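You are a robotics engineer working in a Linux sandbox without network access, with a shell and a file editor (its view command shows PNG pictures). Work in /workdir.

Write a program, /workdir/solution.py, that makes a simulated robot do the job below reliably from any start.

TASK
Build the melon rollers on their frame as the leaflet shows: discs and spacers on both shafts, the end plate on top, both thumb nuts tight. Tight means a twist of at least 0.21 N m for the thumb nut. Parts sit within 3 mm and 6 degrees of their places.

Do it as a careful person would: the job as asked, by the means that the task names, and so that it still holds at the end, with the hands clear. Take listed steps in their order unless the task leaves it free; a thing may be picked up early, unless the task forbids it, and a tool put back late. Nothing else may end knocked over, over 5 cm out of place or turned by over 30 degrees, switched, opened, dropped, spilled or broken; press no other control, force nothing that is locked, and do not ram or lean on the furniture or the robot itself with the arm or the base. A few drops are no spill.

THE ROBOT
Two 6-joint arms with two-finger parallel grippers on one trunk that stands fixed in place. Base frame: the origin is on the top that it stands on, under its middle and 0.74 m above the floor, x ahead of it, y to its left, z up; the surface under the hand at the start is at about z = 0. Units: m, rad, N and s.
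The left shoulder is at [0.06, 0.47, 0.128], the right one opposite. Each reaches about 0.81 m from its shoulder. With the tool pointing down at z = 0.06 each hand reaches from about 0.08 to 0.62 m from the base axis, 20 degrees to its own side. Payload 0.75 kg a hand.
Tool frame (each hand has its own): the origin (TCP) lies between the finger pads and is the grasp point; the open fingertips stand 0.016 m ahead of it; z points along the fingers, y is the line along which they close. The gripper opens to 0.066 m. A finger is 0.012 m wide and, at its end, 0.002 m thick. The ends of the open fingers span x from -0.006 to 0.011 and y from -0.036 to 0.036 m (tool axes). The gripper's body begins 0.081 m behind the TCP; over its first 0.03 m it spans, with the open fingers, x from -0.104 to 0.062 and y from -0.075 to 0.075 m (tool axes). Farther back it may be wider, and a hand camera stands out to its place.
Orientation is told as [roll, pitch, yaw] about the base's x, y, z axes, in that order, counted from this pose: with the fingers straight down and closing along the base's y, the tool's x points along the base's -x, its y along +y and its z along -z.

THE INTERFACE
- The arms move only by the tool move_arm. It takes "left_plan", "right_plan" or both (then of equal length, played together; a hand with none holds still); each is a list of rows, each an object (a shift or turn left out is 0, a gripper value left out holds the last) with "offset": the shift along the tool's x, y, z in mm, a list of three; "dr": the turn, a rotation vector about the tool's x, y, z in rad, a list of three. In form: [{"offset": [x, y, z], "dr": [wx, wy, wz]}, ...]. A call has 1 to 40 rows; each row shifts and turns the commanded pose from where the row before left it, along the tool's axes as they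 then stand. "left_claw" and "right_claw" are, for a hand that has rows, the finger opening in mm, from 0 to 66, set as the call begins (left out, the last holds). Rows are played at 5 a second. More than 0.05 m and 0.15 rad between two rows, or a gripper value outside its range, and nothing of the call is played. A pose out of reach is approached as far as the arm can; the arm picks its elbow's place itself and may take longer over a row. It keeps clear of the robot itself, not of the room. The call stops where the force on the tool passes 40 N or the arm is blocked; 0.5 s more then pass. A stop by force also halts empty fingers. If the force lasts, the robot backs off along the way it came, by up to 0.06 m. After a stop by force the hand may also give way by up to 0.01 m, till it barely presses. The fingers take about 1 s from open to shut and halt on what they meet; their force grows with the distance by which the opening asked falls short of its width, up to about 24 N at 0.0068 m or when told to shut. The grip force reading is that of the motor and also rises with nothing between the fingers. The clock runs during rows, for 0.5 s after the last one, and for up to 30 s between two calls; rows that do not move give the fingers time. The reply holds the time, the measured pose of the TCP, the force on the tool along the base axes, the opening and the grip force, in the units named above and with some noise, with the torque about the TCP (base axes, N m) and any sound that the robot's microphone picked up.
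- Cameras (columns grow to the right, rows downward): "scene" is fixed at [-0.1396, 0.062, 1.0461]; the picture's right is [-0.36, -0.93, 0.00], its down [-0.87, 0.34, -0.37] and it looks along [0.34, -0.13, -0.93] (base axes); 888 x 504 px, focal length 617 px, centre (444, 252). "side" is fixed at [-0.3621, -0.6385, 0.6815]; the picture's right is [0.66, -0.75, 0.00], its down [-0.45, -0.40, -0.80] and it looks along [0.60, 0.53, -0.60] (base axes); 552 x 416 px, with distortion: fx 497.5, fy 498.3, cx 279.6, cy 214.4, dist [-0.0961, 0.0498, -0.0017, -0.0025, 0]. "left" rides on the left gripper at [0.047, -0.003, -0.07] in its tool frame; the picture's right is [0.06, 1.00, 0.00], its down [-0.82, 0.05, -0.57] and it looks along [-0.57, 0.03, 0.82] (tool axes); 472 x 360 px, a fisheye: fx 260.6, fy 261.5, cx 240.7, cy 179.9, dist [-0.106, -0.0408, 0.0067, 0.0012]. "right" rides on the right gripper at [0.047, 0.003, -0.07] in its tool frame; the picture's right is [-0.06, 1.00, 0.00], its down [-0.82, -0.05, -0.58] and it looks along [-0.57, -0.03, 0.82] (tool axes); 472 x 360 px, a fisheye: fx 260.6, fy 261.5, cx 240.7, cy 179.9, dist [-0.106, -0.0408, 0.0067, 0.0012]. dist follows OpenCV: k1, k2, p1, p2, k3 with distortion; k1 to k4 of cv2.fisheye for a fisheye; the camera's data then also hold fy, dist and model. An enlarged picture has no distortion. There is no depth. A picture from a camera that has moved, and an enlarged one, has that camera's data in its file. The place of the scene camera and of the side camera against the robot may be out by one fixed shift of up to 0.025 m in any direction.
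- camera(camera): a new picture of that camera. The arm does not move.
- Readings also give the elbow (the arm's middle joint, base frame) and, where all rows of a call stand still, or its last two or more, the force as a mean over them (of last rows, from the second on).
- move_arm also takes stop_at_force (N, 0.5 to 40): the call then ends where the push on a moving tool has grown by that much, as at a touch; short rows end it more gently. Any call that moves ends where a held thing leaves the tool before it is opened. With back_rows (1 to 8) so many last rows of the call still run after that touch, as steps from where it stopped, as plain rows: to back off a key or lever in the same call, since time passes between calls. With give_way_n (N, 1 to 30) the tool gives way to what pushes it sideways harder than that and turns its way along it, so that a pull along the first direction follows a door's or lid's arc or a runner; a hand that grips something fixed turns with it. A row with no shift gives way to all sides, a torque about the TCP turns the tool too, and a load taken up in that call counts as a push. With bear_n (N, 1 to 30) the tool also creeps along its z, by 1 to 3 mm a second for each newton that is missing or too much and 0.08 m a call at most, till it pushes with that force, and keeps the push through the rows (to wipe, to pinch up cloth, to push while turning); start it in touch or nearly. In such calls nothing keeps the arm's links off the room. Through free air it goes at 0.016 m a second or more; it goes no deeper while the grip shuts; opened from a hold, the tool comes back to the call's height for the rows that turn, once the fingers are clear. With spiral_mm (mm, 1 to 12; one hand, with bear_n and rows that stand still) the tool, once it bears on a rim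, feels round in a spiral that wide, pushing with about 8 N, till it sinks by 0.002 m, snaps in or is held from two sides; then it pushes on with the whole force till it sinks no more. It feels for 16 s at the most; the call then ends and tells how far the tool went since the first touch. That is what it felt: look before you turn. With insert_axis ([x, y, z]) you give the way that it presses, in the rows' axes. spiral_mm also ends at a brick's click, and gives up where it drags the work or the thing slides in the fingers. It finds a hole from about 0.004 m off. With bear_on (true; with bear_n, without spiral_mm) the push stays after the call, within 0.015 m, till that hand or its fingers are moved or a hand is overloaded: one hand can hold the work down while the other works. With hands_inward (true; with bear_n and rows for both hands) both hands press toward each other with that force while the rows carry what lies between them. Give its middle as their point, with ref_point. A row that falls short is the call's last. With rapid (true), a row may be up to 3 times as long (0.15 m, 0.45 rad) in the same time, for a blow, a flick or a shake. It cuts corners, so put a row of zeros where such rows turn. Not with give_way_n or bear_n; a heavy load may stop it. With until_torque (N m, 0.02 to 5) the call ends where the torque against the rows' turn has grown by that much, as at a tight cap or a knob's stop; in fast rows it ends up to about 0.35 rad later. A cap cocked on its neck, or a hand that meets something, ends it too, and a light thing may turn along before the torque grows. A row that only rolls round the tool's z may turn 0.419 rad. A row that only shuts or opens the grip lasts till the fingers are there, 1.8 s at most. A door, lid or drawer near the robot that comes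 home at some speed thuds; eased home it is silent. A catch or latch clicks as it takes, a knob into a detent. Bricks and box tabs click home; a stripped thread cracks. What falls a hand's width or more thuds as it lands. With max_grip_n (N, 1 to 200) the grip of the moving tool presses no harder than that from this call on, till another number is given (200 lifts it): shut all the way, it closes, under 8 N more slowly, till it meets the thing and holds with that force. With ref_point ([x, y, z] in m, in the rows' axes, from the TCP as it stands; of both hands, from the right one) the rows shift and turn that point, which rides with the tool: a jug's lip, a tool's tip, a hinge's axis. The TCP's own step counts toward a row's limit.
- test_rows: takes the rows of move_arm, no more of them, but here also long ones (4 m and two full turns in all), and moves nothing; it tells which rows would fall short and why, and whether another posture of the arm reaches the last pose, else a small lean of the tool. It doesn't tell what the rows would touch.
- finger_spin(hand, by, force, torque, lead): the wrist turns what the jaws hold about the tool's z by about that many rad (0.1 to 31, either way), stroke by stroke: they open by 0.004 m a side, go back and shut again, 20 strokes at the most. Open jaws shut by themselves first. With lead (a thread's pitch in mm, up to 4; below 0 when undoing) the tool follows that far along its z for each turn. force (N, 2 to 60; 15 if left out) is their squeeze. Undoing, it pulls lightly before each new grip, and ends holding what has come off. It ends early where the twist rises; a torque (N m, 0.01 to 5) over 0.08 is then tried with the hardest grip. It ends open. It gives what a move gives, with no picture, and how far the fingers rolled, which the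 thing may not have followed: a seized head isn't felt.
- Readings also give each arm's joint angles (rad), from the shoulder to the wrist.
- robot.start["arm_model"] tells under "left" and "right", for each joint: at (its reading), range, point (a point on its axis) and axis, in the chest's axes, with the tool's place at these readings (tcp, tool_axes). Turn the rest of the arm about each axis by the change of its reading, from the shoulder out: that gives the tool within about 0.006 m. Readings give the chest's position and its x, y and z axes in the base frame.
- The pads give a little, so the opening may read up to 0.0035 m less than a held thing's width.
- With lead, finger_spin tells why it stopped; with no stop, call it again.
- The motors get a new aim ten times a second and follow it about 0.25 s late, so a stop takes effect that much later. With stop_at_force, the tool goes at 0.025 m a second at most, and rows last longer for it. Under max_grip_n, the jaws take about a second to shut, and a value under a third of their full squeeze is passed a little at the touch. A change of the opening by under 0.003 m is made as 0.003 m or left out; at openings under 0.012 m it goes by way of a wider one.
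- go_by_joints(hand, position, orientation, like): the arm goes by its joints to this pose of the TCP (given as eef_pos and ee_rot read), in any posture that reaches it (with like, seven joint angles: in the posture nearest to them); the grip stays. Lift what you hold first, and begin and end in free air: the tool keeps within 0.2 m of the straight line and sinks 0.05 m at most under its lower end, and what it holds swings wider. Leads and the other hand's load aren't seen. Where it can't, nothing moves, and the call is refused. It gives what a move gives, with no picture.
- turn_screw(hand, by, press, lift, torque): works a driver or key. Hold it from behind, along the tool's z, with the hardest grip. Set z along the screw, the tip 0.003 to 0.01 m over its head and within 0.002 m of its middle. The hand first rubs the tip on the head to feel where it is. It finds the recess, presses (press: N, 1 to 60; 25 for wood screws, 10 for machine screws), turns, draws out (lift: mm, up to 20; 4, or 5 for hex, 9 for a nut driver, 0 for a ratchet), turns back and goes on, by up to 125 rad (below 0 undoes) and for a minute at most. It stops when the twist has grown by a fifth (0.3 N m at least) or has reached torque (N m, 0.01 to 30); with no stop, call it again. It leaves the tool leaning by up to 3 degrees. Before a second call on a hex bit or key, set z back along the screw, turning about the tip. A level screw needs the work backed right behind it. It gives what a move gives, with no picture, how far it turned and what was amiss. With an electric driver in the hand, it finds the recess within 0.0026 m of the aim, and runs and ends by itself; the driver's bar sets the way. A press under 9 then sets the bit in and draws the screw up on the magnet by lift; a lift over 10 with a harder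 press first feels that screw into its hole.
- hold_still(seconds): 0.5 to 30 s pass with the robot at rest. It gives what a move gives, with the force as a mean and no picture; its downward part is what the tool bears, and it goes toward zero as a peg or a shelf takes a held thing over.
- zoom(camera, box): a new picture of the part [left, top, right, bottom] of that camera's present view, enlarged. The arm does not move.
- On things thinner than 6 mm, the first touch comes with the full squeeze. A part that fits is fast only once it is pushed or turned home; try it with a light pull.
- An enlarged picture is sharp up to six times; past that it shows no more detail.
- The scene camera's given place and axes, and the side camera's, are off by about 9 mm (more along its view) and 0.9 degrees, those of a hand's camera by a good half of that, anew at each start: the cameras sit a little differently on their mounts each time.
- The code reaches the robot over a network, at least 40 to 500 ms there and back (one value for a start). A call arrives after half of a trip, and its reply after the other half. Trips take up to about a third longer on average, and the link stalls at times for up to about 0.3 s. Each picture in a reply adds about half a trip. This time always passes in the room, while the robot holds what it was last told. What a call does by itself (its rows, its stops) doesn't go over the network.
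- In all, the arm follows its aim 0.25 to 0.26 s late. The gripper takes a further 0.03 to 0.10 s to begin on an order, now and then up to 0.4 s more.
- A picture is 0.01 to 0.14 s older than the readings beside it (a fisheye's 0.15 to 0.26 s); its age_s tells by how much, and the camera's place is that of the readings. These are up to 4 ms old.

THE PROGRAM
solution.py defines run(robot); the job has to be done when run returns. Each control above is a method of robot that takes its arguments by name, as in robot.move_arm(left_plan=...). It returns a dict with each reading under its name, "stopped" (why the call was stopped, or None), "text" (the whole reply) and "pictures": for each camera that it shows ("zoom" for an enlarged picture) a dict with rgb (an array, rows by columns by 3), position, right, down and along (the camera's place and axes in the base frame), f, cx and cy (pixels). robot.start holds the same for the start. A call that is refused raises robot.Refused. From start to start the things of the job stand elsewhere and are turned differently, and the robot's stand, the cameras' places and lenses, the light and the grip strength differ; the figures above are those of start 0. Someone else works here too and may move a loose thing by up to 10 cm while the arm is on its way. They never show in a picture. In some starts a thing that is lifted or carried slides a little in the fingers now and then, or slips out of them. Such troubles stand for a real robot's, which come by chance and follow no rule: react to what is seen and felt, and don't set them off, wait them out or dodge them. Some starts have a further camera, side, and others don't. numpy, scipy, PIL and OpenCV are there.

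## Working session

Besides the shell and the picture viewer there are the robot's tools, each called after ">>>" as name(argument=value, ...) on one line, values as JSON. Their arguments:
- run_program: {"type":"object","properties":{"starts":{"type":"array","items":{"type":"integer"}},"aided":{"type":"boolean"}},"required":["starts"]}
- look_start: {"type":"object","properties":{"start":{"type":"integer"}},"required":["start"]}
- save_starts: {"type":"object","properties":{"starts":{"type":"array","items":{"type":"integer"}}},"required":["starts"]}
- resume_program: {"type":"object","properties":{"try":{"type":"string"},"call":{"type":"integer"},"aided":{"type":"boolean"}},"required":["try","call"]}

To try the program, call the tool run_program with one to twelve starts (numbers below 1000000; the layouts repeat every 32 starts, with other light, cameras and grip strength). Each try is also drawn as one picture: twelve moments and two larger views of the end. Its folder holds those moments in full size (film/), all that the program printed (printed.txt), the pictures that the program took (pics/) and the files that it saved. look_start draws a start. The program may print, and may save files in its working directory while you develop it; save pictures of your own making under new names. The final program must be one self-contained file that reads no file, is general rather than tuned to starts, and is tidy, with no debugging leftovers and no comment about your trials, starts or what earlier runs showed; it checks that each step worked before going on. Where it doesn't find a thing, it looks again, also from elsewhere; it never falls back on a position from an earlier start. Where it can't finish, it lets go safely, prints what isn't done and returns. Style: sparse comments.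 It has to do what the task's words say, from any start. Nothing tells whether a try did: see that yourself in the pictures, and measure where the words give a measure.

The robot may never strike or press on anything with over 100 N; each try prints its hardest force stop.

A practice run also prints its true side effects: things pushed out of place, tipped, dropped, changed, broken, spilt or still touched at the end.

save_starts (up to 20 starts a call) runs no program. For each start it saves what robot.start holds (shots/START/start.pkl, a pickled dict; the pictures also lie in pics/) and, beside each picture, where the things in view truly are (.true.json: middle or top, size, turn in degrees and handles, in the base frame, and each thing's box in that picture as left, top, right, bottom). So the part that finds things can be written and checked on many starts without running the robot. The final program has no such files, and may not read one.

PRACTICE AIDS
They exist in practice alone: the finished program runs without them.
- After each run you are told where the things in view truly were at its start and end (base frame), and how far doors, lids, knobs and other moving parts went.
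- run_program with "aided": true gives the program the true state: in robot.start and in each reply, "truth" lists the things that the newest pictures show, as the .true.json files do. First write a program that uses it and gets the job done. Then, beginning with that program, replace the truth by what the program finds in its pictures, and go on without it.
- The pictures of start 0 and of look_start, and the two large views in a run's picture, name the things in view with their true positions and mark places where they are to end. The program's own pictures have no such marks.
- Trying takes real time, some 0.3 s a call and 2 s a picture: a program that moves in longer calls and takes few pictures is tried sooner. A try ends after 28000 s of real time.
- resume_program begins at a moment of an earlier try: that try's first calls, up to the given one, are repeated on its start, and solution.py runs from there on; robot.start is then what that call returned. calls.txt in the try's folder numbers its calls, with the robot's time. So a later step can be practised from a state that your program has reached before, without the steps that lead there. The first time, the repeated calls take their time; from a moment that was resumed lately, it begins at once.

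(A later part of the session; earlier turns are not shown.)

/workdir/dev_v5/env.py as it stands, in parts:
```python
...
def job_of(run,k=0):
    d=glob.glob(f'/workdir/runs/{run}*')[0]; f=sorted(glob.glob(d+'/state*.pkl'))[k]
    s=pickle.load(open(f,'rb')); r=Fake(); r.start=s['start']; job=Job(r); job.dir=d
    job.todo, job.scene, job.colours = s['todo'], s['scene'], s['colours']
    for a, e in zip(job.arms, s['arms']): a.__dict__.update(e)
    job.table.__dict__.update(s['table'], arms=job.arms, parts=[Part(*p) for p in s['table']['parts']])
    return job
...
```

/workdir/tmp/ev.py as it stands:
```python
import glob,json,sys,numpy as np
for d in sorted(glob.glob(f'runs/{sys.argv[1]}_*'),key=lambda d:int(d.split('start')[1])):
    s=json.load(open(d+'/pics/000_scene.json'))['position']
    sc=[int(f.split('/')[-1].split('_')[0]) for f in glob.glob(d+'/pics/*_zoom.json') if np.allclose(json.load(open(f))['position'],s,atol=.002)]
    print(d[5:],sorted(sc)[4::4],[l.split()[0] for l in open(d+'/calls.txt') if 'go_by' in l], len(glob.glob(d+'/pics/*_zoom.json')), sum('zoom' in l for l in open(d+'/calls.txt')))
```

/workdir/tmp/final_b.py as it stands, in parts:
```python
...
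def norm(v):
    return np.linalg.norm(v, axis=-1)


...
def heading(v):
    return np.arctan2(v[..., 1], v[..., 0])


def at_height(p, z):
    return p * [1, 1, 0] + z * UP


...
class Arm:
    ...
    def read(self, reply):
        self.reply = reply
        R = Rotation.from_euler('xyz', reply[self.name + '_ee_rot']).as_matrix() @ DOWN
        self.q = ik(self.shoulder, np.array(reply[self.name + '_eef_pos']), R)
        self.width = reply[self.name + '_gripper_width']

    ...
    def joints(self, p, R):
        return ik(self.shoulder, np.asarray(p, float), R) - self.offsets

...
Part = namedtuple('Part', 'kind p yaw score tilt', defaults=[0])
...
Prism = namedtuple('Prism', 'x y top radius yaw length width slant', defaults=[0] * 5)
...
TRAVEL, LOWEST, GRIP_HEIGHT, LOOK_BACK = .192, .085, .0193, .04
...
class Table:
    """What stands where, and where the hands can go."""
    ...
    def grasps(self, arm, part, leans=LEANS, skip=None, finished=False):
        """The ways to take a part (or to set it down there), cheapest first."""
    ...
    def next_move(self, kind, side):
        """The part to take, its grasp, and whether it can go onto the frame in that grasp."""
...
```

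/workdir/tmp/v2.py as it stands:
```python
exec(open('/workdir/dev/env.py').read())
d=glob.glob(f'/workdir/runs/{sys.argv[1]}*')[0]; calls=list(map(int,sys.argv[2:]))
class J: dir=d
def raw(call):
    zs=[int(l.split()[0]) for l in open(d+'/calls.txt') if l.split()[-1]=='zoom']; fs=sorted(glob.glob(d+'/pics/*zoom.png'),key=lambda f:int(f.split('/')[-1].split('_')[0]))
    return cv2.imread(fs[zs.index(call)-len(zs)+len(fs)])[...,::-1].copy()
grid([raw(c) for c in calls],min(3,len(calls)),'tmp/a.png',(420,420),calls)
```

>>> run_program(starts=[20012,21028,22022,23047,24085,25049,26019,27019,28000,29026,30024,31006])

```text
start 20012: the program ran to its end; ended at 1518 s after 866 calls; force stops 0; side effects: none; picture: runs/043_start20012/film.png
truly, at the start (base frame, m): large disc middle [0.263, -0.122, 0.009], turned -12.0 degrees; large disc middle [0.269, 0.242, 0.009], turned 94.0 degrees; medium disc middle [0.396, -0.146, 0.009], turned 63.0 degrees; medium disc middle [0.005, 0.104, 0.009], turned -126.0 degrees; small disc middle [0.268, 0.463, 0.009], turned -48.0 degrees; small disc middle [0.135, -0.102, 0.009], turned 99.0 degrees; spacer sleeve middle [0.289, 0.069, 0.01], turned 175.0 degrees; spacer sleeve middle [0.028, 0.228, 0.01], turned 83.0 degrees; small disc middle [0.444, 0.121, 0.009], turned -56.0 degrees; small disc middle [0.12, -0.355, 0.009], turned -114.0 degrees; medium disc middle [0.046, 0.343, 0.009], turned -28.0 degrees; medium disc middle [0.416, 0.218, 0.009], turned -35.0 degrees; large disc middle [0.438, 0.005, 0.009], turned -59.0 degrees; large disc middle [0.361, -0.314, 0.009], turned -175.0 degrees; end plate middle [0.35, 0.05, 0.006], turned -87.0 degrees; thumb nut middle [0.362, 0.434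, 0.009], turned 54.0 degrees
truly, at the end (base frame, m): large disc middle [0.226, 0.007, 0.021], turned 34.0 degrees; large disc middle [0.225, 0.094, 0.021], turned 68.0 degrees; medium disc middle [0.226, 0.006, 0.037], turned 46.0 degrees; medium disc middle [0.225, 0.006, 0.108], turned -93.0 degrees; small disc middle [0.226, 0.095, 0.054], turned -110.0 degrees; small disc middle [0.225, 0.007, 0.054], turned 46.0 degrees; spacer sleeve middle [0.226, 0.094, 0.073], turned 176.0 degrees; spacer sleeve middle [0.225, 0.007, 0.073], turned 103.0 degrees; small disc middle [0.226, 0.007, 0.091], turned -85.0 degrees; small disc middle [0.226, 0.094, 0.091], turned -23.0 degrees; medium disc middle [0.226, 0.095, 0.108], turned -144.0 degrees; medium disc middle [0.226, 0.095, 0.037], turned -67.0 degrees; large disc middle [0.225, 0.095, 0.125], turned -37.0 degrees; large disc middle [0.226, 0.007, 0.125], turned -83.0 degrees; end plate middle [0.226, 0.05, 0.142], turned -91.0 degrees; thumb nut middle [0.226, 0.007, 0.156], turned 20.0 degrees

start 21028: the program ran to its end; ended at 1559 s after 815 calls; force stops 0; side effects: none; picture: runs/043_start21028/film.png
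truly, at the start (base frame, m): large disc middle [0.216, -0.213, 0.009], turned -123.0 degrees; large disc middle [0.148, 0.347, 0.009], turned -12.0 degrees; medium disc middle [0.372, -0.275, 0.009], turned 168.0 degrees; medium disc middle [0.062, 0.329, 0.009], turned 30.0 degrees; small disc middle [0.272, -0.087, 0.009], turned -128.0 degrees; small disc middle [0.298, -0.314, 0.009], turned 170.0 degrees; spacer sleeve middle [0.375, 0.339, 0.01], turned 86.0 degrees; spacer sleeve middle [0.256, 0.417, 0.01], turned -136.0 degrees; small disc middle [-0.028, -0.107, 0.009], turned 14.0 degrees; small disc middle [0.234, -0.458, 0.009], turned -25.0 degrees; medium disc middle [0.341, 0.194, 0.009], turned -117.0 degrees; medium disc middle [0.312, -0.163, 0.009], turned 165.0 degrees; large disc middle [0.164, 0.182, 0.009], turned -57.0 degrees; large disc middle [0.221, -0.301, 0.009], turned 48.0 degrees; end plate middle [0.31, 0.068, 0.006], turned -169.0 degrees; thumb nut middle [0.011, 0.221, 0.009], turned 86.0 degrees
truly, at the end (base frame, m): large disc middle [0.175, -0.045, 0.021], turned -108.0 degrees; large disc middle [0.175, 0.043, 0.125], turned -31.0 degrees; medium disc middle [0.175, -0.045, 0.108], turned -153.0 degrees; medium disc middle [0.175, 0.043, 0.108], turned -47.0 degrees; small disc middle [0.174, -0.045, 0.054], turned -122.0 degrees; small disc middle [0.175, -0.045, 0.091], turned -152.0 degrees; spacer sleeve middle [0.175, 0.043, 0.073], turned 37.0 degrees; spacer sleeve middle [0.174, -0.044, 0.073], turned -126.0 degrees; small disc middle [0.174, 0.043, 0.091], turned -15.0 degrees; small disc middle [0.174, 0.043, 0.054], turned 123.0 degrees; medium disc middle [0.174, 0.043, 0.037], turned -144.0 degrees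; medium disc middle [0.174, -0.045, 0.037], turned 178.0 degrees; large disc middle [0.175, 0.043, 0.021], turned -55.0 degrees; large disc middle [0.175, -0.045, 0.125], turned 78.0 degrees; end plate middle [0.175, -0.001, 0.142], turned 90.0 degrees; thumb nut middle [0.011, 0.221, 0.009], turned 86.0 degrees
Stopped: a fallen thumb nut could not be stood up. Not done: thumb nut (shaft 1), thumb nut (shaft 2)

start 22022: the program ran to its end; ended at 1580 s after 856 calls; force stops 0; side effects: none; picture: runs/043_start22022/film.png
truly, at the start (base frame, m): large disc middle [0.219, -0.245, 0.009], turned 9.0 degrees; large disc middle [0.021, 0.194, 0.009], turned 24.0 degrees; medium disc middle [0.298, -0.334, 0.009], turned -110.0 degrees; medium disc middle [0.216, 0.339, 0.009], turned -51.0 degrees; small disc middle [0.315, 0.174, 0.009], turned -147.0 degrees; small disc middle [0.406, -0.257, 0.009], turned 11.0 degrees; spacer sleeve middle [0.288, 0.095, 0.01], turned -6.0 degrees; spacer sleeve middle [0.101, 0.042, 0.01], turned -127.0 degrees; small disc middle [0.291, -0.205, 0.009], turned -137.0 degrees; small disc middle [0.188, -0.373, 0.009], turned -67.0 degrees; medium disc middle [0.374, -0.056, 0.009], turned -178.0 degrees; medium disc middle [0.113, -0.346, 0.009], turned 85.0 degrees; large disc middle [0.379, 0.038, 0.009], turned 71.0 degrees; large disc middle [0.393, -0.446, 0.009], turned -92.0 degrees; end plate middle [0.286, -0.042, 0.006], turned -91.0 degrees; thumb nut middle [0.211, 0.143, 0.009], turned -28.0 degrees
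truly, at the end (base frame, m): large disc middle [0.175, -0.094, 0.125], turned 30.0 degrees; large disc middle [0.176, -0.006, 0.021], turned 46.0 degrees; medium disc middle [0.175, -0.093, 0.037], turned -77.0 degrees; medium disc middle [0.176, -0.005, 0.037], turned -95.0 degrees; small disc middle [0.176, -0.006, 0.054], turned 179.0 degrees; small disc middle [0.176, -0.006, 0.091], turned 51.0 degrees; spacer sleeve middle [0.175, -0.006, 0.073], turned -27.0 degrees; spacer sleeve middle [0.175, -0.093, 0.073], turned -146.0 degrees; small disc middle [0.175, -0.094, 0.091], turned -108.0 degrees; small disc middle [0.175, -0.094, 0.054], turned -25.0 degrees; medium disc middle [0.176, -0.094, 0.108], turned -158.0 degrees; medium disc middle [0.176, -0.006, 0.108], turned 86.0 degrees; large disc middle [0.176, -0.006, 0.125], turned 50.0 degrees; large disc middle [0.175, -0.093, 0.021], turned -26.0 degrees; end plate middle [0.176, -0.049, 0.142], turned -90.0 degrees; thumb nut middle [0.175, -0.094, 0.156], turned 37.0 degrees

start 23047: the program ran to its end; ended at 1350 s after 835 calls; force stops 0; side effects: none; picture: runs/043_start23047/film.png
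truly, at the start (base frame, m): large disc middle [0.255, -0.374, 0.009], turned -61.0 degrees; large disc middle [0.341, 0.287, 0.009], turned 90.0 degrees; medium disc middle [0.365, -0.487, 0.009], turned 24.0 degrees; medium disc middle [0.342, 0.037, 0.009], turned -72.0 degrees; small disc middle [0.0, 0.088, 0.009], turned -16.0 degrees; small disc middle [0.159, -0.187, 0.009], turned -52.0 degrees; spacer sleeve middle [0.429, -0.089, 0.01], turned 0.0 degrees; spacer sleeve middle [0.442, 0.264, 0.01], turned 74.0 degrees; small disc middle [0.413, -0.241, 0.009], turned 20.0 degrees; small disc middle [0.117, -0.051, 0.009], turned -44.0 degrees; medium disc middle [0.078, 0.277, 0.009], turned -25.0 degrees; medium disc middle [0.246, -0.286, 0.009], turned 8.0 degrees; large disc middle [0.242, 0.254, 0.009], turned -160.0 degrees; large disc middle [0.043, -0.265, 0.009], turned -76.0 degrees; end plate middle [0.33, -0.115, 0.006], turned 103.0 degrees; thumb nut middle [0.266, 0.122, 0.009], turned -32.0 degrees
truly, at the end (base frame, m): large disc middle [0.225, -0.095, 0.021], turned -22.0 degrees; large disc middle [0.225, -0.006, 0.125], turned 80.0 degrees; medium disc middle [0.225, -0.094, 0.037], turned 89.0 degrees; medium disc middle [0.225, -0.006, 0.108], turned -114.0 degrees; small disc middle [0.225, -0.007, 0.091], turned -79.0 degrees; small disc middle [0.225, -0.095, 0.091], turned -63.0 degrees; spacer sleeve middle [0.225, -0.094, 0.073], turned 19.0 degrees; spacer sleeve middle [0.225, -0.006, 0.073], turned 14.0 degrees; small disc middle [0.225, -0.095, 0.054], turned 54.0 degrees; small disc middle [0.226, -0.007, 0.054], turned -45.0 degrees; medium disc middle [0.225, -0.007, 0.037], turned -29.0 degrees; medium disc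 middle [0.225, -0.095, 0.108], turned 27.0 degrees; large disc middle [0.225, -0.007, 0.021], turned 144.0 degrees; large disc middle [0.225, -0.095, 0.125], turned -106.0 degrees; end plate middle [0.225, -0.05, 0.142], turned 89.0 degrees; thumb nut middle [0.225, -0.007, 0.156], turned 17.0 degrees

start 24085: the program ran to its end; ended at 1571 s after 935 calls; force stops 0; side effects: none; picture: runs/043_start24085/film.png
truly, at the start (base frame, m): large disc middle [0.201, -0.035, 0.009], turned 170.0 degrees; large disc middle [0.53, 0.388, 0.009], turned -167.0 degrees; medium disc middle [0.165, -0.135, 0.009], turned 179.0 degrees; medium disc middle [0.175, 0.131, 0.009], turned -148.0 degrees; small disc middle [0.449, 0.087, 0.009], turned 100.0 degrees; small disc middle [0.459, 0.01, 0.009], turned 89.0 degrees; spacer sleeve middle [0.397, 0.28, 0.01], turned 141.0 degrees; spacer sleeve middle [0.257, 0.188, 0.01], turned 171.0 degrees; small disc middle [0.446, -0.095, 0.009], turned -123.0 degrees; small disc middle [0.502, -0.196, 0.009], turned 69.0 degrees; medium disc middle [0.278, 0.383, 0.009], turned -68.0 degrees; medium disc middle [0.342, -0.194, 0.009], turned 31.0 degrees; large disc middle [0.451, 0.207, 0.009], turned -114.0 degrees; large disc middle [0.198, -0.311, 0.009], turned 75.0 degrees; end plate middle [0.365, 0.031, 0.006], turned 79.0 degrees; thumb nut middle [0.186, 0.435, 0.009], turned 124.0 degrees
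truly, at the end (base frame, m): large disc middle [0.275, 0.095, 0.125], turned -170.0 degrees; large disc middle [0.275, 0.095, 0.021], turned 137.0 degrees; medium disc middle [0.274, 0.007, 0.037], turned 95.0 degrees; medium disc middle [0.274, 0.095, 0.037], turned -134.0 degrees; small disc middle [0.274, 0.094, 0.054], turned 75.0 degrees; small disc middle [0.275, 0.007, 0.091], turned 129.0 degrees; spacer sleeve middle [0.274, 0.007, 0.073], turned 50.0 degrees; spacer sleeve middle [0.275, 0.095, 0.073], turned 172.0 degrees; small disc middle [0.275, 0.095, 0.091], turned -64.0 degrees; small disc middle [0.274, 0.007, 0.054], turned 39.0 degrees; medium disc middle [0.275, 0.095, 0.108], turned -107.0 degrees; medium disc middle [0.275, 0.006, 0.108], turned -20.0 degrees; large disc middle [0.275, 0.007, 0.125], turned -93.0 degrees; large disc middle [0.274, 0.007, 0.021], turned 160.0 degrees; end plate middle [0.275, 0.051, 0.142], turned 90.0 degrees; thumb nut middle [0.274, 0.095, 0.156], turned 154.0 degrees

start 25049: the program ran to its end; ended at 1347 s after 841 calls; force stops 0; side effects: none; picture: runs/043_start25049/film.png
truly, at the start (base frame, m): large disc middle [0.237, -0.271, 0.009], turned 7.0 degrees; large disc middle [0.29, 0.207, 0.009], turned 162.0 degrees; medium disc middle [0.1, -0.234, 0.009], turned 73.0 degrees; medium disc middle [0.201, 0.442, 0.009], turned -103.0 degrees; small disc middle [0.216, 0.221, 0.009], turned -175.0 degrees; small disc middle [0.492, -0.383, 0.009], turned 94.0 degrees; spacer sleeve middle [0.29, 0.37, 0.01], turned 33.0 degrees; spacer sleeve middle [0.384, 0.199, 0.01], turned 155.0 degrees; small disc middle [0.237, 0.125, 0.009], turned 144.0 degrees;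 small disc middle [0.319, -0.397, 0.009], turned -88.0 degrees; medium disc middle [0.471, 0.023, 0.009], turned 20.0 degrees; medium disc middle [0.259, -0.174, 0.009], turned -49.0 degrees; large disc middle [0.035, 0.153, 0.009], turned -119.0 degrees; large disc middle [0.133, -0.081, 0.009], turned -13.0 degrees; end plate middle [0.433, -0.115, 0.006], turned -45.0 degrees; thumb nut middle [0.126, 0.128, 0.009], turned -76.0 degrees
truly, at the end (base frame, m): large disc middle [0.274, -0.043, 0.021], turned 14.0 degrees; large disc middle [0.276, 0.044, 0.021], turned 152.0 degrees; medium disc middle [0.274, -0.043, 0.108], turned 50.0 degrees; medium disc middle [0.275, 0.044, 0.037], turned -155.0 degrees; small disc middle [0.275, 0.044, 0.054], turned -168.0 degrees; small disc middle [0.275, -0.043, 0.091], turned 144.0 degrees; spacer sleeve middle [0.275, 0.045, 0.073], turned -12.0 degrees; spacer sleeve middle [0.275, -0.043, 0.073], turned 101.0 degrees; small disc middle [0.275, 0.045, 0.091], turned 138.0 degrees; small disc middle [0.275, -0.043, 0.054], turned -34.0 degrees; medium disc middle [0.276, 0.045, 0.108], turned 12.0 degrees; medium disc middle [0.275, -0.044, 0.037], turned -35.0 degrees; large disc middle [0.275, 0.045, 0.125], turned -90.0 degrees; large disc middle [0.275, -0.043, 0.125], turned -33.0 degrees; end plate middle [0.274, 0.0, 0.142], turned -91.0 degrees; thumb nut middle [0.275, 0.044, 0.156], turned 5.0 degrees

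start 26019: the program ran to its end; ended at 1656 s after 828 calls; force stops 0; side effects: none; picture: runs/043_start26019/film.png
truly, at the start (base frame, m): large disc middle [0.356, -0.377, 0.009], turned -159.0 degrees; large disc middle [0.314, 0.27, 0.009], turned 130.0 degrees; medium disc middle [0.171, -0.257, 0.009], turned 126.0 degrees; medium disc middle [0.202, 0.411, 0.009], turned -96.0 degrees; small disc middle [0.287, -0.026, 0.009], turned -89.0 degrees; small disc middle [0.322, -0.231, 0.009], turned 151.0 degrees; spacer sleeve middle [0.12, 0.088, 0.01], turned 77.0 degrees; spacer sleeve middle [0.413, 0.196, 0.01], turned -121.0 degrees; small disc middle [0.147, -0.368, 0.009], turned -146.0 degrees; small disc middle [0.208, -0.502, 0.009], turned 170.0 degrees; medium disc middle [0.358, 0.37, 0.009], turned 50.0 degrees; medium disc middle [0.369, -0.167, 0.009], turned 176.0 degrees; large disc middle [0.17, 0.254, 0.009], turned 34.0 degrees; large disc middle [0.133, -0.14, 0.009], turned -34.0 degrees; end plate middle [0.42, -0.017, 0.006], turned 78.0 degrees; thumb nut middle [0.468, 0.201, 0.009], turned -85.0 degrees
truly, at the end (base frame, m): large disc middle [0.225, -0.095, 0.021], turned -109.0 degrees; large disc middle [0.225, -0.007, 0.125], turned 48.0 degrees; medium disc middle [0.225, -0.095, 0.108], turned 124.0 degrees; medium disc middle [0.225, -0.007, 0.108], turned -106.0 degrees; small disc middle [0.225, -0.007, 0.054], turned 73.0 degrees; small disc middle [0.225, -0.095, 0.054], turned 177.0 degrees; spacer sleeve middle [0.225, -0.095, 0.073], turned 57.0 degrees; spacer sleeve middle [0.225, -0.007, 0.073], turned -107.0 degrees; small disc middle [0.225, -0.007, 0.091], turned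 133.0 degrees; small disc middle [0.225, -0.095, 0.091], turned -123.0 degrees; medium disc middle [0.225, -0.007, 0.037], turned 43.0 degrees; medium disc middle [0.226, -0.094, 0.037], turned -157.0 degrees; large disc middle [0.226, -0.006, 0.021], turned 65.0 degrees; large disc middle [0.225, -0.095, 0.125], turned -42.0 degrees; end plate middle [0.226, -0.051, 0.142], turned 90.0 degrees; thumb nut middle [0.226, -0.007, 0.156], turned -54.0 degrees

start 27019: the program ran to its end; ended at 1607 s after 905 calls; force stops 0; side effects: none; picture: runs/043_start27019/film.png
truly, at the start (base frame, m): large disc middle [0.192, -0.155, 0.009], turned 131.0 degrees; large disc middle [0.319, 0.33, 0.009], turned -8.0 degrees; medium disc middle [0.516, -0.315, 0.009], turned 147.0 degrees; medium disc middle [0.208, 0.106, 0.009], turned -88.0 degrees; small disc middle [0.348, 0.017, 0.009], turned 50.0 degrees; small disc middle [0.276, -0.452, 0.009], turned 103.0 degrees; spacer sleeve middle [0.417, 0.094, 0.01], turned -13.0 degrees; spacer sleeve middle [0.47, 0.228, 0.01], turned -23.0 degrees; small disc middle [0.298, -0.215, 0.009], turned 30.0 degrees; small disc middle [0.463, -0.388, 0.009], turned -77.0 degrees; medium disc middle [0.221, 0.368, 0.009], turned 170.0 degrees; medium disc middle [0.203, -0.292, 0.009], turned -99.0 degrees; large disc middle [0.325, 0.164, 0.009], turned -49.0 degrees; large disc middle [0.343, -0.348, 0.009], turned -147.0 degrees; end plate middle [0.412, -0.109, 0.006], turned 92.0 degrees; thumb nut middle [0.188, 0.469, 0.009], turned 36.0 degrees
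truly, at the end (base frame, m): large disc middle [0.274, -0.044, 0.125], turned 120.0 degrees; large disc middle [0.275, 0.044, 0.125], turned -50.0 degrees; medium disc middle [0.274, -0.044, 0.108], turned -172.0 degrees; medium disc middle [0.276, 0.044, 0.108], turned -76.0 degrees; small disc middle [0.274, -0.044, 0.054], turned -40.0 degrees; small disc middle [0.274, -0.044, 0.091], turned 164.0 degrees; spacer sleeve middle [0.274, -0.044, 0.073], turned -92.0 degrees; spacer sleeve middle [0.275, 0.044, 0.073], turned -54.0 degrees; small disc middle [0.275, 0.044, 0.054], turned 80.0 degrees; small disc middle [0.276, 0.044, 0.091], turned -6.0 degrees; medium disc middle [0.275, 0.044, 0.037], turned 134.0 degrees; medium disc middle [0.274, -0.044, 0.037], turned -88.0 degrees; large disc middle [0.275, 0.043, 0.021], turned -59.0 degrees; large disc middle [0.275, -0.044, 0.021], turned -104.0 degrees; end plate middle [0.275, 0.001, 0.142], turned -91.0 degrees; thumb nut middle [0.275, 0.044, 0.156], turned 47.0 degrees

start 28000: the program ran to its end; ended at 1645 s after 837 calls; force stops 0; side effects: none; picture: runs/043_start28000/film.png
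truly, at the start (base frame, m): large disc middle [0.068, -0.318, 0.009], turned 75.0 degrees; large disc middle [0.183, 0.231, 0.009], turned -59.0 degrees; medium disc middle [0.154, -0.344, 0.009], turned -88.0 degrees; medium disc middle [0.251, 0.117, 0.009], turned -142.0 degrees; small disc middle [0.353, 0.149, 0.009], turned -31.0 degrees; small disc middle [0.354, -0.49, 0.009], turned 153.0 degrees; spacer sleeve middle [0.432, 0.166, 0.01], turned 151.0 degrees; spacer sleeve middle [0.156, 0.363, 0.01], turned -83.0 degrees; small disc middle [0.238, -0.167, 0.009], turned 10.0 degrees; small disc middle [0.234, -0.236, 0.009], turned 53.0 degrees; medium disc middle [0.043, 0.294, 0.009], turned -42.0 degrees; medium disc middle [0.412, -0.087, 0.009], turned 121.0 degrees; large disc middle [0.4, 0.276, 0.009], turned -25.0 degrees; large disc middle [0.396, -0.235, 0.009], turned -74.0 degrees; end plate middle [0.32, -0.042, 0.006], turned -84.0 degrees; thumb nut middle [0.422, 0.036, 0.009], turned 8.0 degrees
truly, at the end (base frame, m): large disc middle [0.224, -0.094, 0.125], turned 54.0 degrees; large disc middle [0.226, -0.006, 0.021], turned -29.0 degrees; medium disc middle [0.225, -0.093, 0.108], turned -77.0 degrees; medium disc middle [0.225, -0.005, 0.037], turned -106.0 degrees; small disc middle [0.226, -0.005, 0.054], turned -96.0 degrees; small disc middle [0.225, -0.093, 0.091], turned -137.0 degrees; spacer sleeve middle [0.225, -0.093, 0.073], turned 103.0 degrees; spacer sleeve middle [0.225, -0.005, 0.073], turned -79.0 degrees; small disc middle [0.225, -0.006, 0.091], turned 30.0 degrees; small disc middle [0.225, -0.094, 0.054], turned 65.0 degrees; medium disc middle [0.225, -0.006, 0.108], turned 15.0 degrees; medium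 disc middle [0.225, -0.094, 0.037], turned 146.0 degrees; large disc middle [0.225, -0.006, 0.125], turned -105.0 degrees; large disc middle [0.225, -0.093, 0.021], turned -39.0 degrees; end plate middle [0.225, -0.049, 0.142], turned -91.0 degrees; thumb nut middle [0.225, -0.006, 0.156], turned -179.0 degrees

start 29026: the program ran to its end; ended at 1511 s after 935 calls; force stops 0; side effects: none; picture: runs/043_start29026/film.png
truly, at the start (base frame, m): large disc middle [0.409, -0.089, 0.009], turned -130.0 degrees; large disc middle [0.377, 0.399, 0.009], turned -109.0 degrees; medium disc middle [0.232, -0.099, 0.009], turned -90.0 degrees; medium disc middle [0.464, 0.333, 0.009], turned 27.0 degrees; small disc middle [0.327, 0.019, 0.009], turned -96.0 degrees; small disc middle [0.23, -0.235, 0.009], turned -53.0 degrees; spacer sleeve middle [0.032, 0.239, 0.01], turned -41.0 degrees; spacer sleeve middle [0.213, 0.49, 0.01], turned -97.0 degrees; small disc middle [0.146, -0.066, 0.009], turned -9.0 degrees; small disc middle [0.132, 0.134, 0.009], turned -37.0 degrees; medium disc middle [0.259, 0.279, 0.009], turned 148.0 degrees; medium disc middle [0.308, -0.188, 0.009], turned 38.0 degrees; large disc middle [0.232, 0.426, 0.009], turned 94.0 degrees; large disc middle [0.119, 0.024, 0.009], turned 127.0 degrees; end plate middle [0.359, 0.146, 0.006], turned -108.0 degrees; thumb nut middle [0.449, 0.183, 0.009], turned 103.0 degrees
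truly, at the end (base frame, m): large disc middle [0.225, 0.145, 0.125], turned -78.0 degrees; large disc middle [0.226, 0.145, 0.021], turned -163.0 degrees; medium disc middle [0.225, 0.057, 0.108], turned -70.0 degrees; medium disc middle [0.226, 0.145, 0.037], turned -25.0 degrees; small disc middle [0.225, 0.145, 0.054], turned -108.0 degrees; small disc middle [0.225, 0.145, 0.091], turned -13.0 degrees; spacer sleeve middle [0.225, 0.056, 0.073], turned -26.0 degrees; spacer sleeve middle [0.226, 0.145, 0.073], turned -167.0 degrees; small disc middle [0.225, 0.057, 0.091], turned 8.0 degrees; small disc middle [0.225, 0.057, 0.054], turned -25.0 degrees; medium disc middle [0.225, 0.057, 0.037], turned 125.0 degrees; medium disc middle [0.225, 0.145, 0.108], turned 88.0 degrees; large disc middle [0.225, 0.057, 0.021], turned 41.0 degrees; large disc middle [0.225, 0.057, 0.125], turned 146.0 degrees; end plate middle [0.226, 0.1, 0.142], turned -90.0 degrees; thumb nut middle [0.225, 0.057, 0.156], turned 125.0 degrees

start 30024: the program ran to its end; ended at 1057 s after 573 calls; force stops 0; side effects: none; picture: runs/043_start30024/film.png
truly, at the start (base frame, m): large disc middle [0.33, -0.09, 0.009], turned 30.0 degrees; large disc middle [0.23, 0.284, 0.009], turned -177.0 degrees; medium disc middle [0.23, -0.473, 0.009], turned -44.0 degrees; medium disc middle [0.102, 0.181, 0.009], turned 62.0 degrees; small disc middle [0.199, 0.177, 0.009], turned 16.0 degrees; small disc middle [0.151, -0.176, 0.009], turned 149.0 degrees; spacer sleeve middle [0.351, 0.228, 0.01], turned -150.0 degrees; spacer sleeve middle [0.108, 0.305, 0.01], turned -6.0 degrees; small disc middle [0.341, -0.224, 0.009], turned -34.0 degrees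; small disc middle [0.346, 0.031, 0.009], turned -48.0 degrees; medium disc middle [-0.105, 0.042, 0.009], turned 155.0 degrees; medium disc middle [0.225, -0.344, 0.009], turned 167.0 degrees; large disc middle [0.153, 0.106, 0.009], turned -80.0 degrees; large disc middle [0.056, -0.314, 0.009], turned -19.0 degrees; end plate middle [0.222, -0.022, 0.006], turned 76.0 degrees; thumb nut middle [0.322, 0.125, 0.009], turned 77.0 degrees
truly, at the end (base frame, m): large disc middle [0.125, -0.094, 0.021], turned 64.0 degrees; large disc middle [0.125, -0.005, 0.021], turned 148.0 degrees; medium disc middle [0.167, -0.416, 0.009], turned -45.0 degrees; medium disc middle [0.125, -0.005, 0.038], turned 58.0 degrees; small disc middle [0.125, -0.006, 0.055], turned -6.0 degrees; small disc middle [0.125, -0.094, 0.091], turned 150.0 degrees; spacer sleeve middle [0.125, -0.005, 0.073], turned 171.0 degrees; spacer sleeve middle [0.125, -0.094, 0.073], turned 63.0 degrees; small disc middle [0.124, -0.094, 0.055], turned 11.0 degrees; small disc middle [0.125, -0.005, 0.092], turned -82.0 degrees; medium disc middle [0.125, -0.094, 0.108], turned 74.0 degrees; medium disc middle [0.125, -0.094, 0.038], turned -146.0 degrees; large disc middle [0.153, 0.106, 0.009], turned -80.0 degrees; large disc middle [0.056, -0.314, 0.009], turned -19.0 degrees; end plate middle [0.222, -0.022, 0.006], turned 76.0 degrees; thumb nut middle [0.322, 0.125, 0.009], turned 77.0 degrees
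Stopped: no medium disc was found within reach. Not done: medium disc (shaft 2), large disc (shaft 1), large disc (shaft 2), end plate (shaft 1), thumb nut (shaft 1), thumb nut (shaft 2)

start 31006: the program ran to its end; ended at 1488 s after 910 calls; force stops 0; side effects: none; picture: runs/043_start31006/film.png
truly, at the start (base frame, m): large disc middle [0.497, -0.179, 0.009], turned -152.0 degrees; large disc middle [0.39, 0.255, 0.009], turned -146.0 degrees; medium disc middle [0.04, -0.115, 0.009], turned 10.0 degrees; medium disc middle [0.087, 0.318, 0.009], turned 130.0 degrees; small disc middle [0.209, 0.091, 0.009], turned 98.0 degrees; small disc middle [0.113, -0.094, 0.009], turned -154.0 degrees; spacer sleeve middle [0.386, 0.165, 0.01], turned 56.0 degrees; spacer sleeve middle [0.323, 0.154, 0.01], turned -51.0 degrees; small disc middle [0.226, -0.383, 0.009], turned 121.0 degrees; small disc middle [0.337, -0.203, 0.009], turned -8.0 degrees; medium disc middle [0.058, 0.105, 0.009], turned 4.0 degrees; medium disc middle [0.404, -0.111, 0.009], turned 137.0 degrees; large disc middle [0.482, 0.224, 0.009], turned -142.0 degrees; large disc middle [0.361, -0.42, 0.009], turned -44.0 degrees; end plate middle [0.445, -0.001, 0.006], turned -177.0 degrees; thumb nut middle [0.468, 0.123, 0.009], turned 78.0 degrees
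truly, at the end (base frame, m): large disc middle [0.276, -0.045, 0.125], turned -123.0 degrees; large disc middle [0.276, 0.043, 0.125], turned -175.0 degrees; medium disc middle [0.276, -0.045, 0.108], turned -27.0 degrees; medium disc middle [0.276, 0.043, 0.108], turned 143.0 degrees; small disc middle [0.276, 0.044, 0.054], turned 105.0 degrees; small disc middle [0.276, 0.043, 0.091], turned -144.0 degrees; spacer sleeve middle [0.276, 0.043, 0.073], turned 36.0 degrees; spacer sleeve middle [0.276, -0.045, 0.073], turned -104.0 degrees; small disc middle [0.276, -0.045, 0.054], turned 164.0 degrees; small disc middle [0.276, -0.045, 0.091], turned 13.0 degrees; medium disc middle [0.276, 0.043, 0.037], turned 34.0 degrees; medium disc middle [0.276, -0.044, 0.037], turned 155.0 degrees; large disc middle [0.276, 0.043, 0.021], turned -164.0 degrees; large disc middle [0.276, -0.044, 0.021], turned 12.0 degrees; end plate middle [0.276, -0.001, 0.142], turned 90.0 degrees; thumb nut middle [0.276, 0.043, 0.156], turned 90.0 degrees
```

```bash
cd /workdir; python tmp/ev.py 043; python - <<'EOF'
exec(open('/workdir/dev/env.py').read())
job=job_of('035_start72',10); t=job.table; t.jig=Prism(*t.jig); t.robot=Table(job.arms).robot
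t.parts=[p for p in t.parts if p.kind!='medium disc']; part=Part('medium disc',np.array([.167,-.416,.017]),0,1); t.parts.append(part)
arm=job.arms[1]; print(arm.shoulder, np.degrees(arm.offsets))
for g in t.grasps(arm,part)[:10]: print(round(g.cost,1),np.degrees([g.lean,heading(g.R[:,0])]),min(norm(g.p+g.R@[0,s*.026,-.076]-at_height(g.arm.shoulder,0)) for s in (1,-1)), arm.joints(g.p,g.R), arm.joints(at_height(g.p,TRAVEL),g.R))
print(len(t.grasps(arm,part)), t.next_move('medium disc',1))
EOF
awk '$1>=380' runs/043_start30024/calls.txt | awk '{printf "%s%s ", $1, substr($4,1,1)}'
```

```text
043_start20012 [] [] 134 134
043_start21028 [720, 764] [] 170 170
043_start22022 [] [] 128 128
043_start23047 [] [] 122 122
043_start24085 [] [] 136 136
043_start25049 [] [] 125 125
043_start26019 [] [] 134 134
043_start27019 [] [] 131 131
043_start28000 [] [] 128 128
043_start29026 [784] [] 149 149
043_start30024 [548] [] 120 120
043_start31006 [] [] 128 128
[ 0.06 -0.47  0.13] [ 1.02  0.36  0.04 -2.64  0.09  0.72]
6.7 [ -31. -150.] 0.18527244551391056 [ 0.48 -0.05  2.54  0.03  1.19 -0.03] [ 0.48 -0.42  2.2   0.03  1.9  -0.04]
7.2 [ -25. -150.] 0.1803137282639721 [ 0.47 -0.14  2.59  0.03  1.12 -0.04] [ 0.47 -0.49  2.22  0.03  1.84 -0.05]
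8.4 [ -18. -150.] 0.17386196532636497 [ 0.47 -0.26  2.66  0.03  1.04 -0.04] [ 0.47 -0.58  2.25  0.03  1.78 -0.05]
12.6 [ -10. -150.] 0.16563284703943562 [ 0.46 -0.39  2.74  0.04  0.96 -0.05] [ 0.46 -0.69  2.29  0.04  1.71 -0.06]
4 (Part(kind='medium disc', p=array([ 0.17, -0.42,  0.02]), yaw=0, score=1, tilt=0), Grasp(cost=np.float64(6.74177087804231), arm=<__main__.Arm object at 0x7f4e2c53b890>, p=array([ 0.17, -0.41,  0.02]), R=array([[-0.74, -0.5 , -0.45],
       [-0.43,  0.87, -0.26],
       [ 0.52,  0.  , -0.86]]), lean=np.float64(-0.5410520681182421)), False)
380m 381m 382m 383m 384m 385m 386m 387h 388z 389z 390m 391m 392m 393m 394m 395m 396m 397m 398m 399m 400m 401m 402m 403m 404h 405z 406m 407m 408h 409z 410t 411m 412h 413z 414m 415m 416m 417m 418m 419m 420m 421h 422z 423z 424m 425m 426m 427m 428m 429m 430m 431m 432m 433m 434m 435m 436m 437h 438z 439m 440m 441m 442h 443z 444t 445m 446h 447z 448m 449m 450m 451m 452m 453m 454m 455m 456h 457z 458t 459m 460m 461m 462m 463m 464m 465h 466z 467t 468m 469h 470z 471m 472m 473m 474m 475m 476m 477h 478z 479z 480m 481m 482m 483m 484m 485m 486m 487m 488m 489m 490m 491m 492m 493h 494z 495m 496z 497z 498z 499z 500m 501h 502z 503m 504h 505z 506m 507h 508z 509m 510h 511z 512m 513h 514z 515m 516h 517z 518m 519h 520z 521m 522h 523z 524m 525h 526z 527m 528h 529z 530m 531h 532z 533m 534h 535z 536m 537m 538h 539z 540m 541h 542z 543m 544h 545z 546m 547h 548z 549m 550h 551z 552m 553h 554z 555m 556h 557z 558m 559h 560z 561m 562h 563z 564m 565h 566z 567m 568h 569z 570m 571h 572z 573m 
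```

```bash
cd /workdir; python tmp/v2.py 043_start30024 409 413 443 447 457 466 470 494 502
```

```text
(no output)
```

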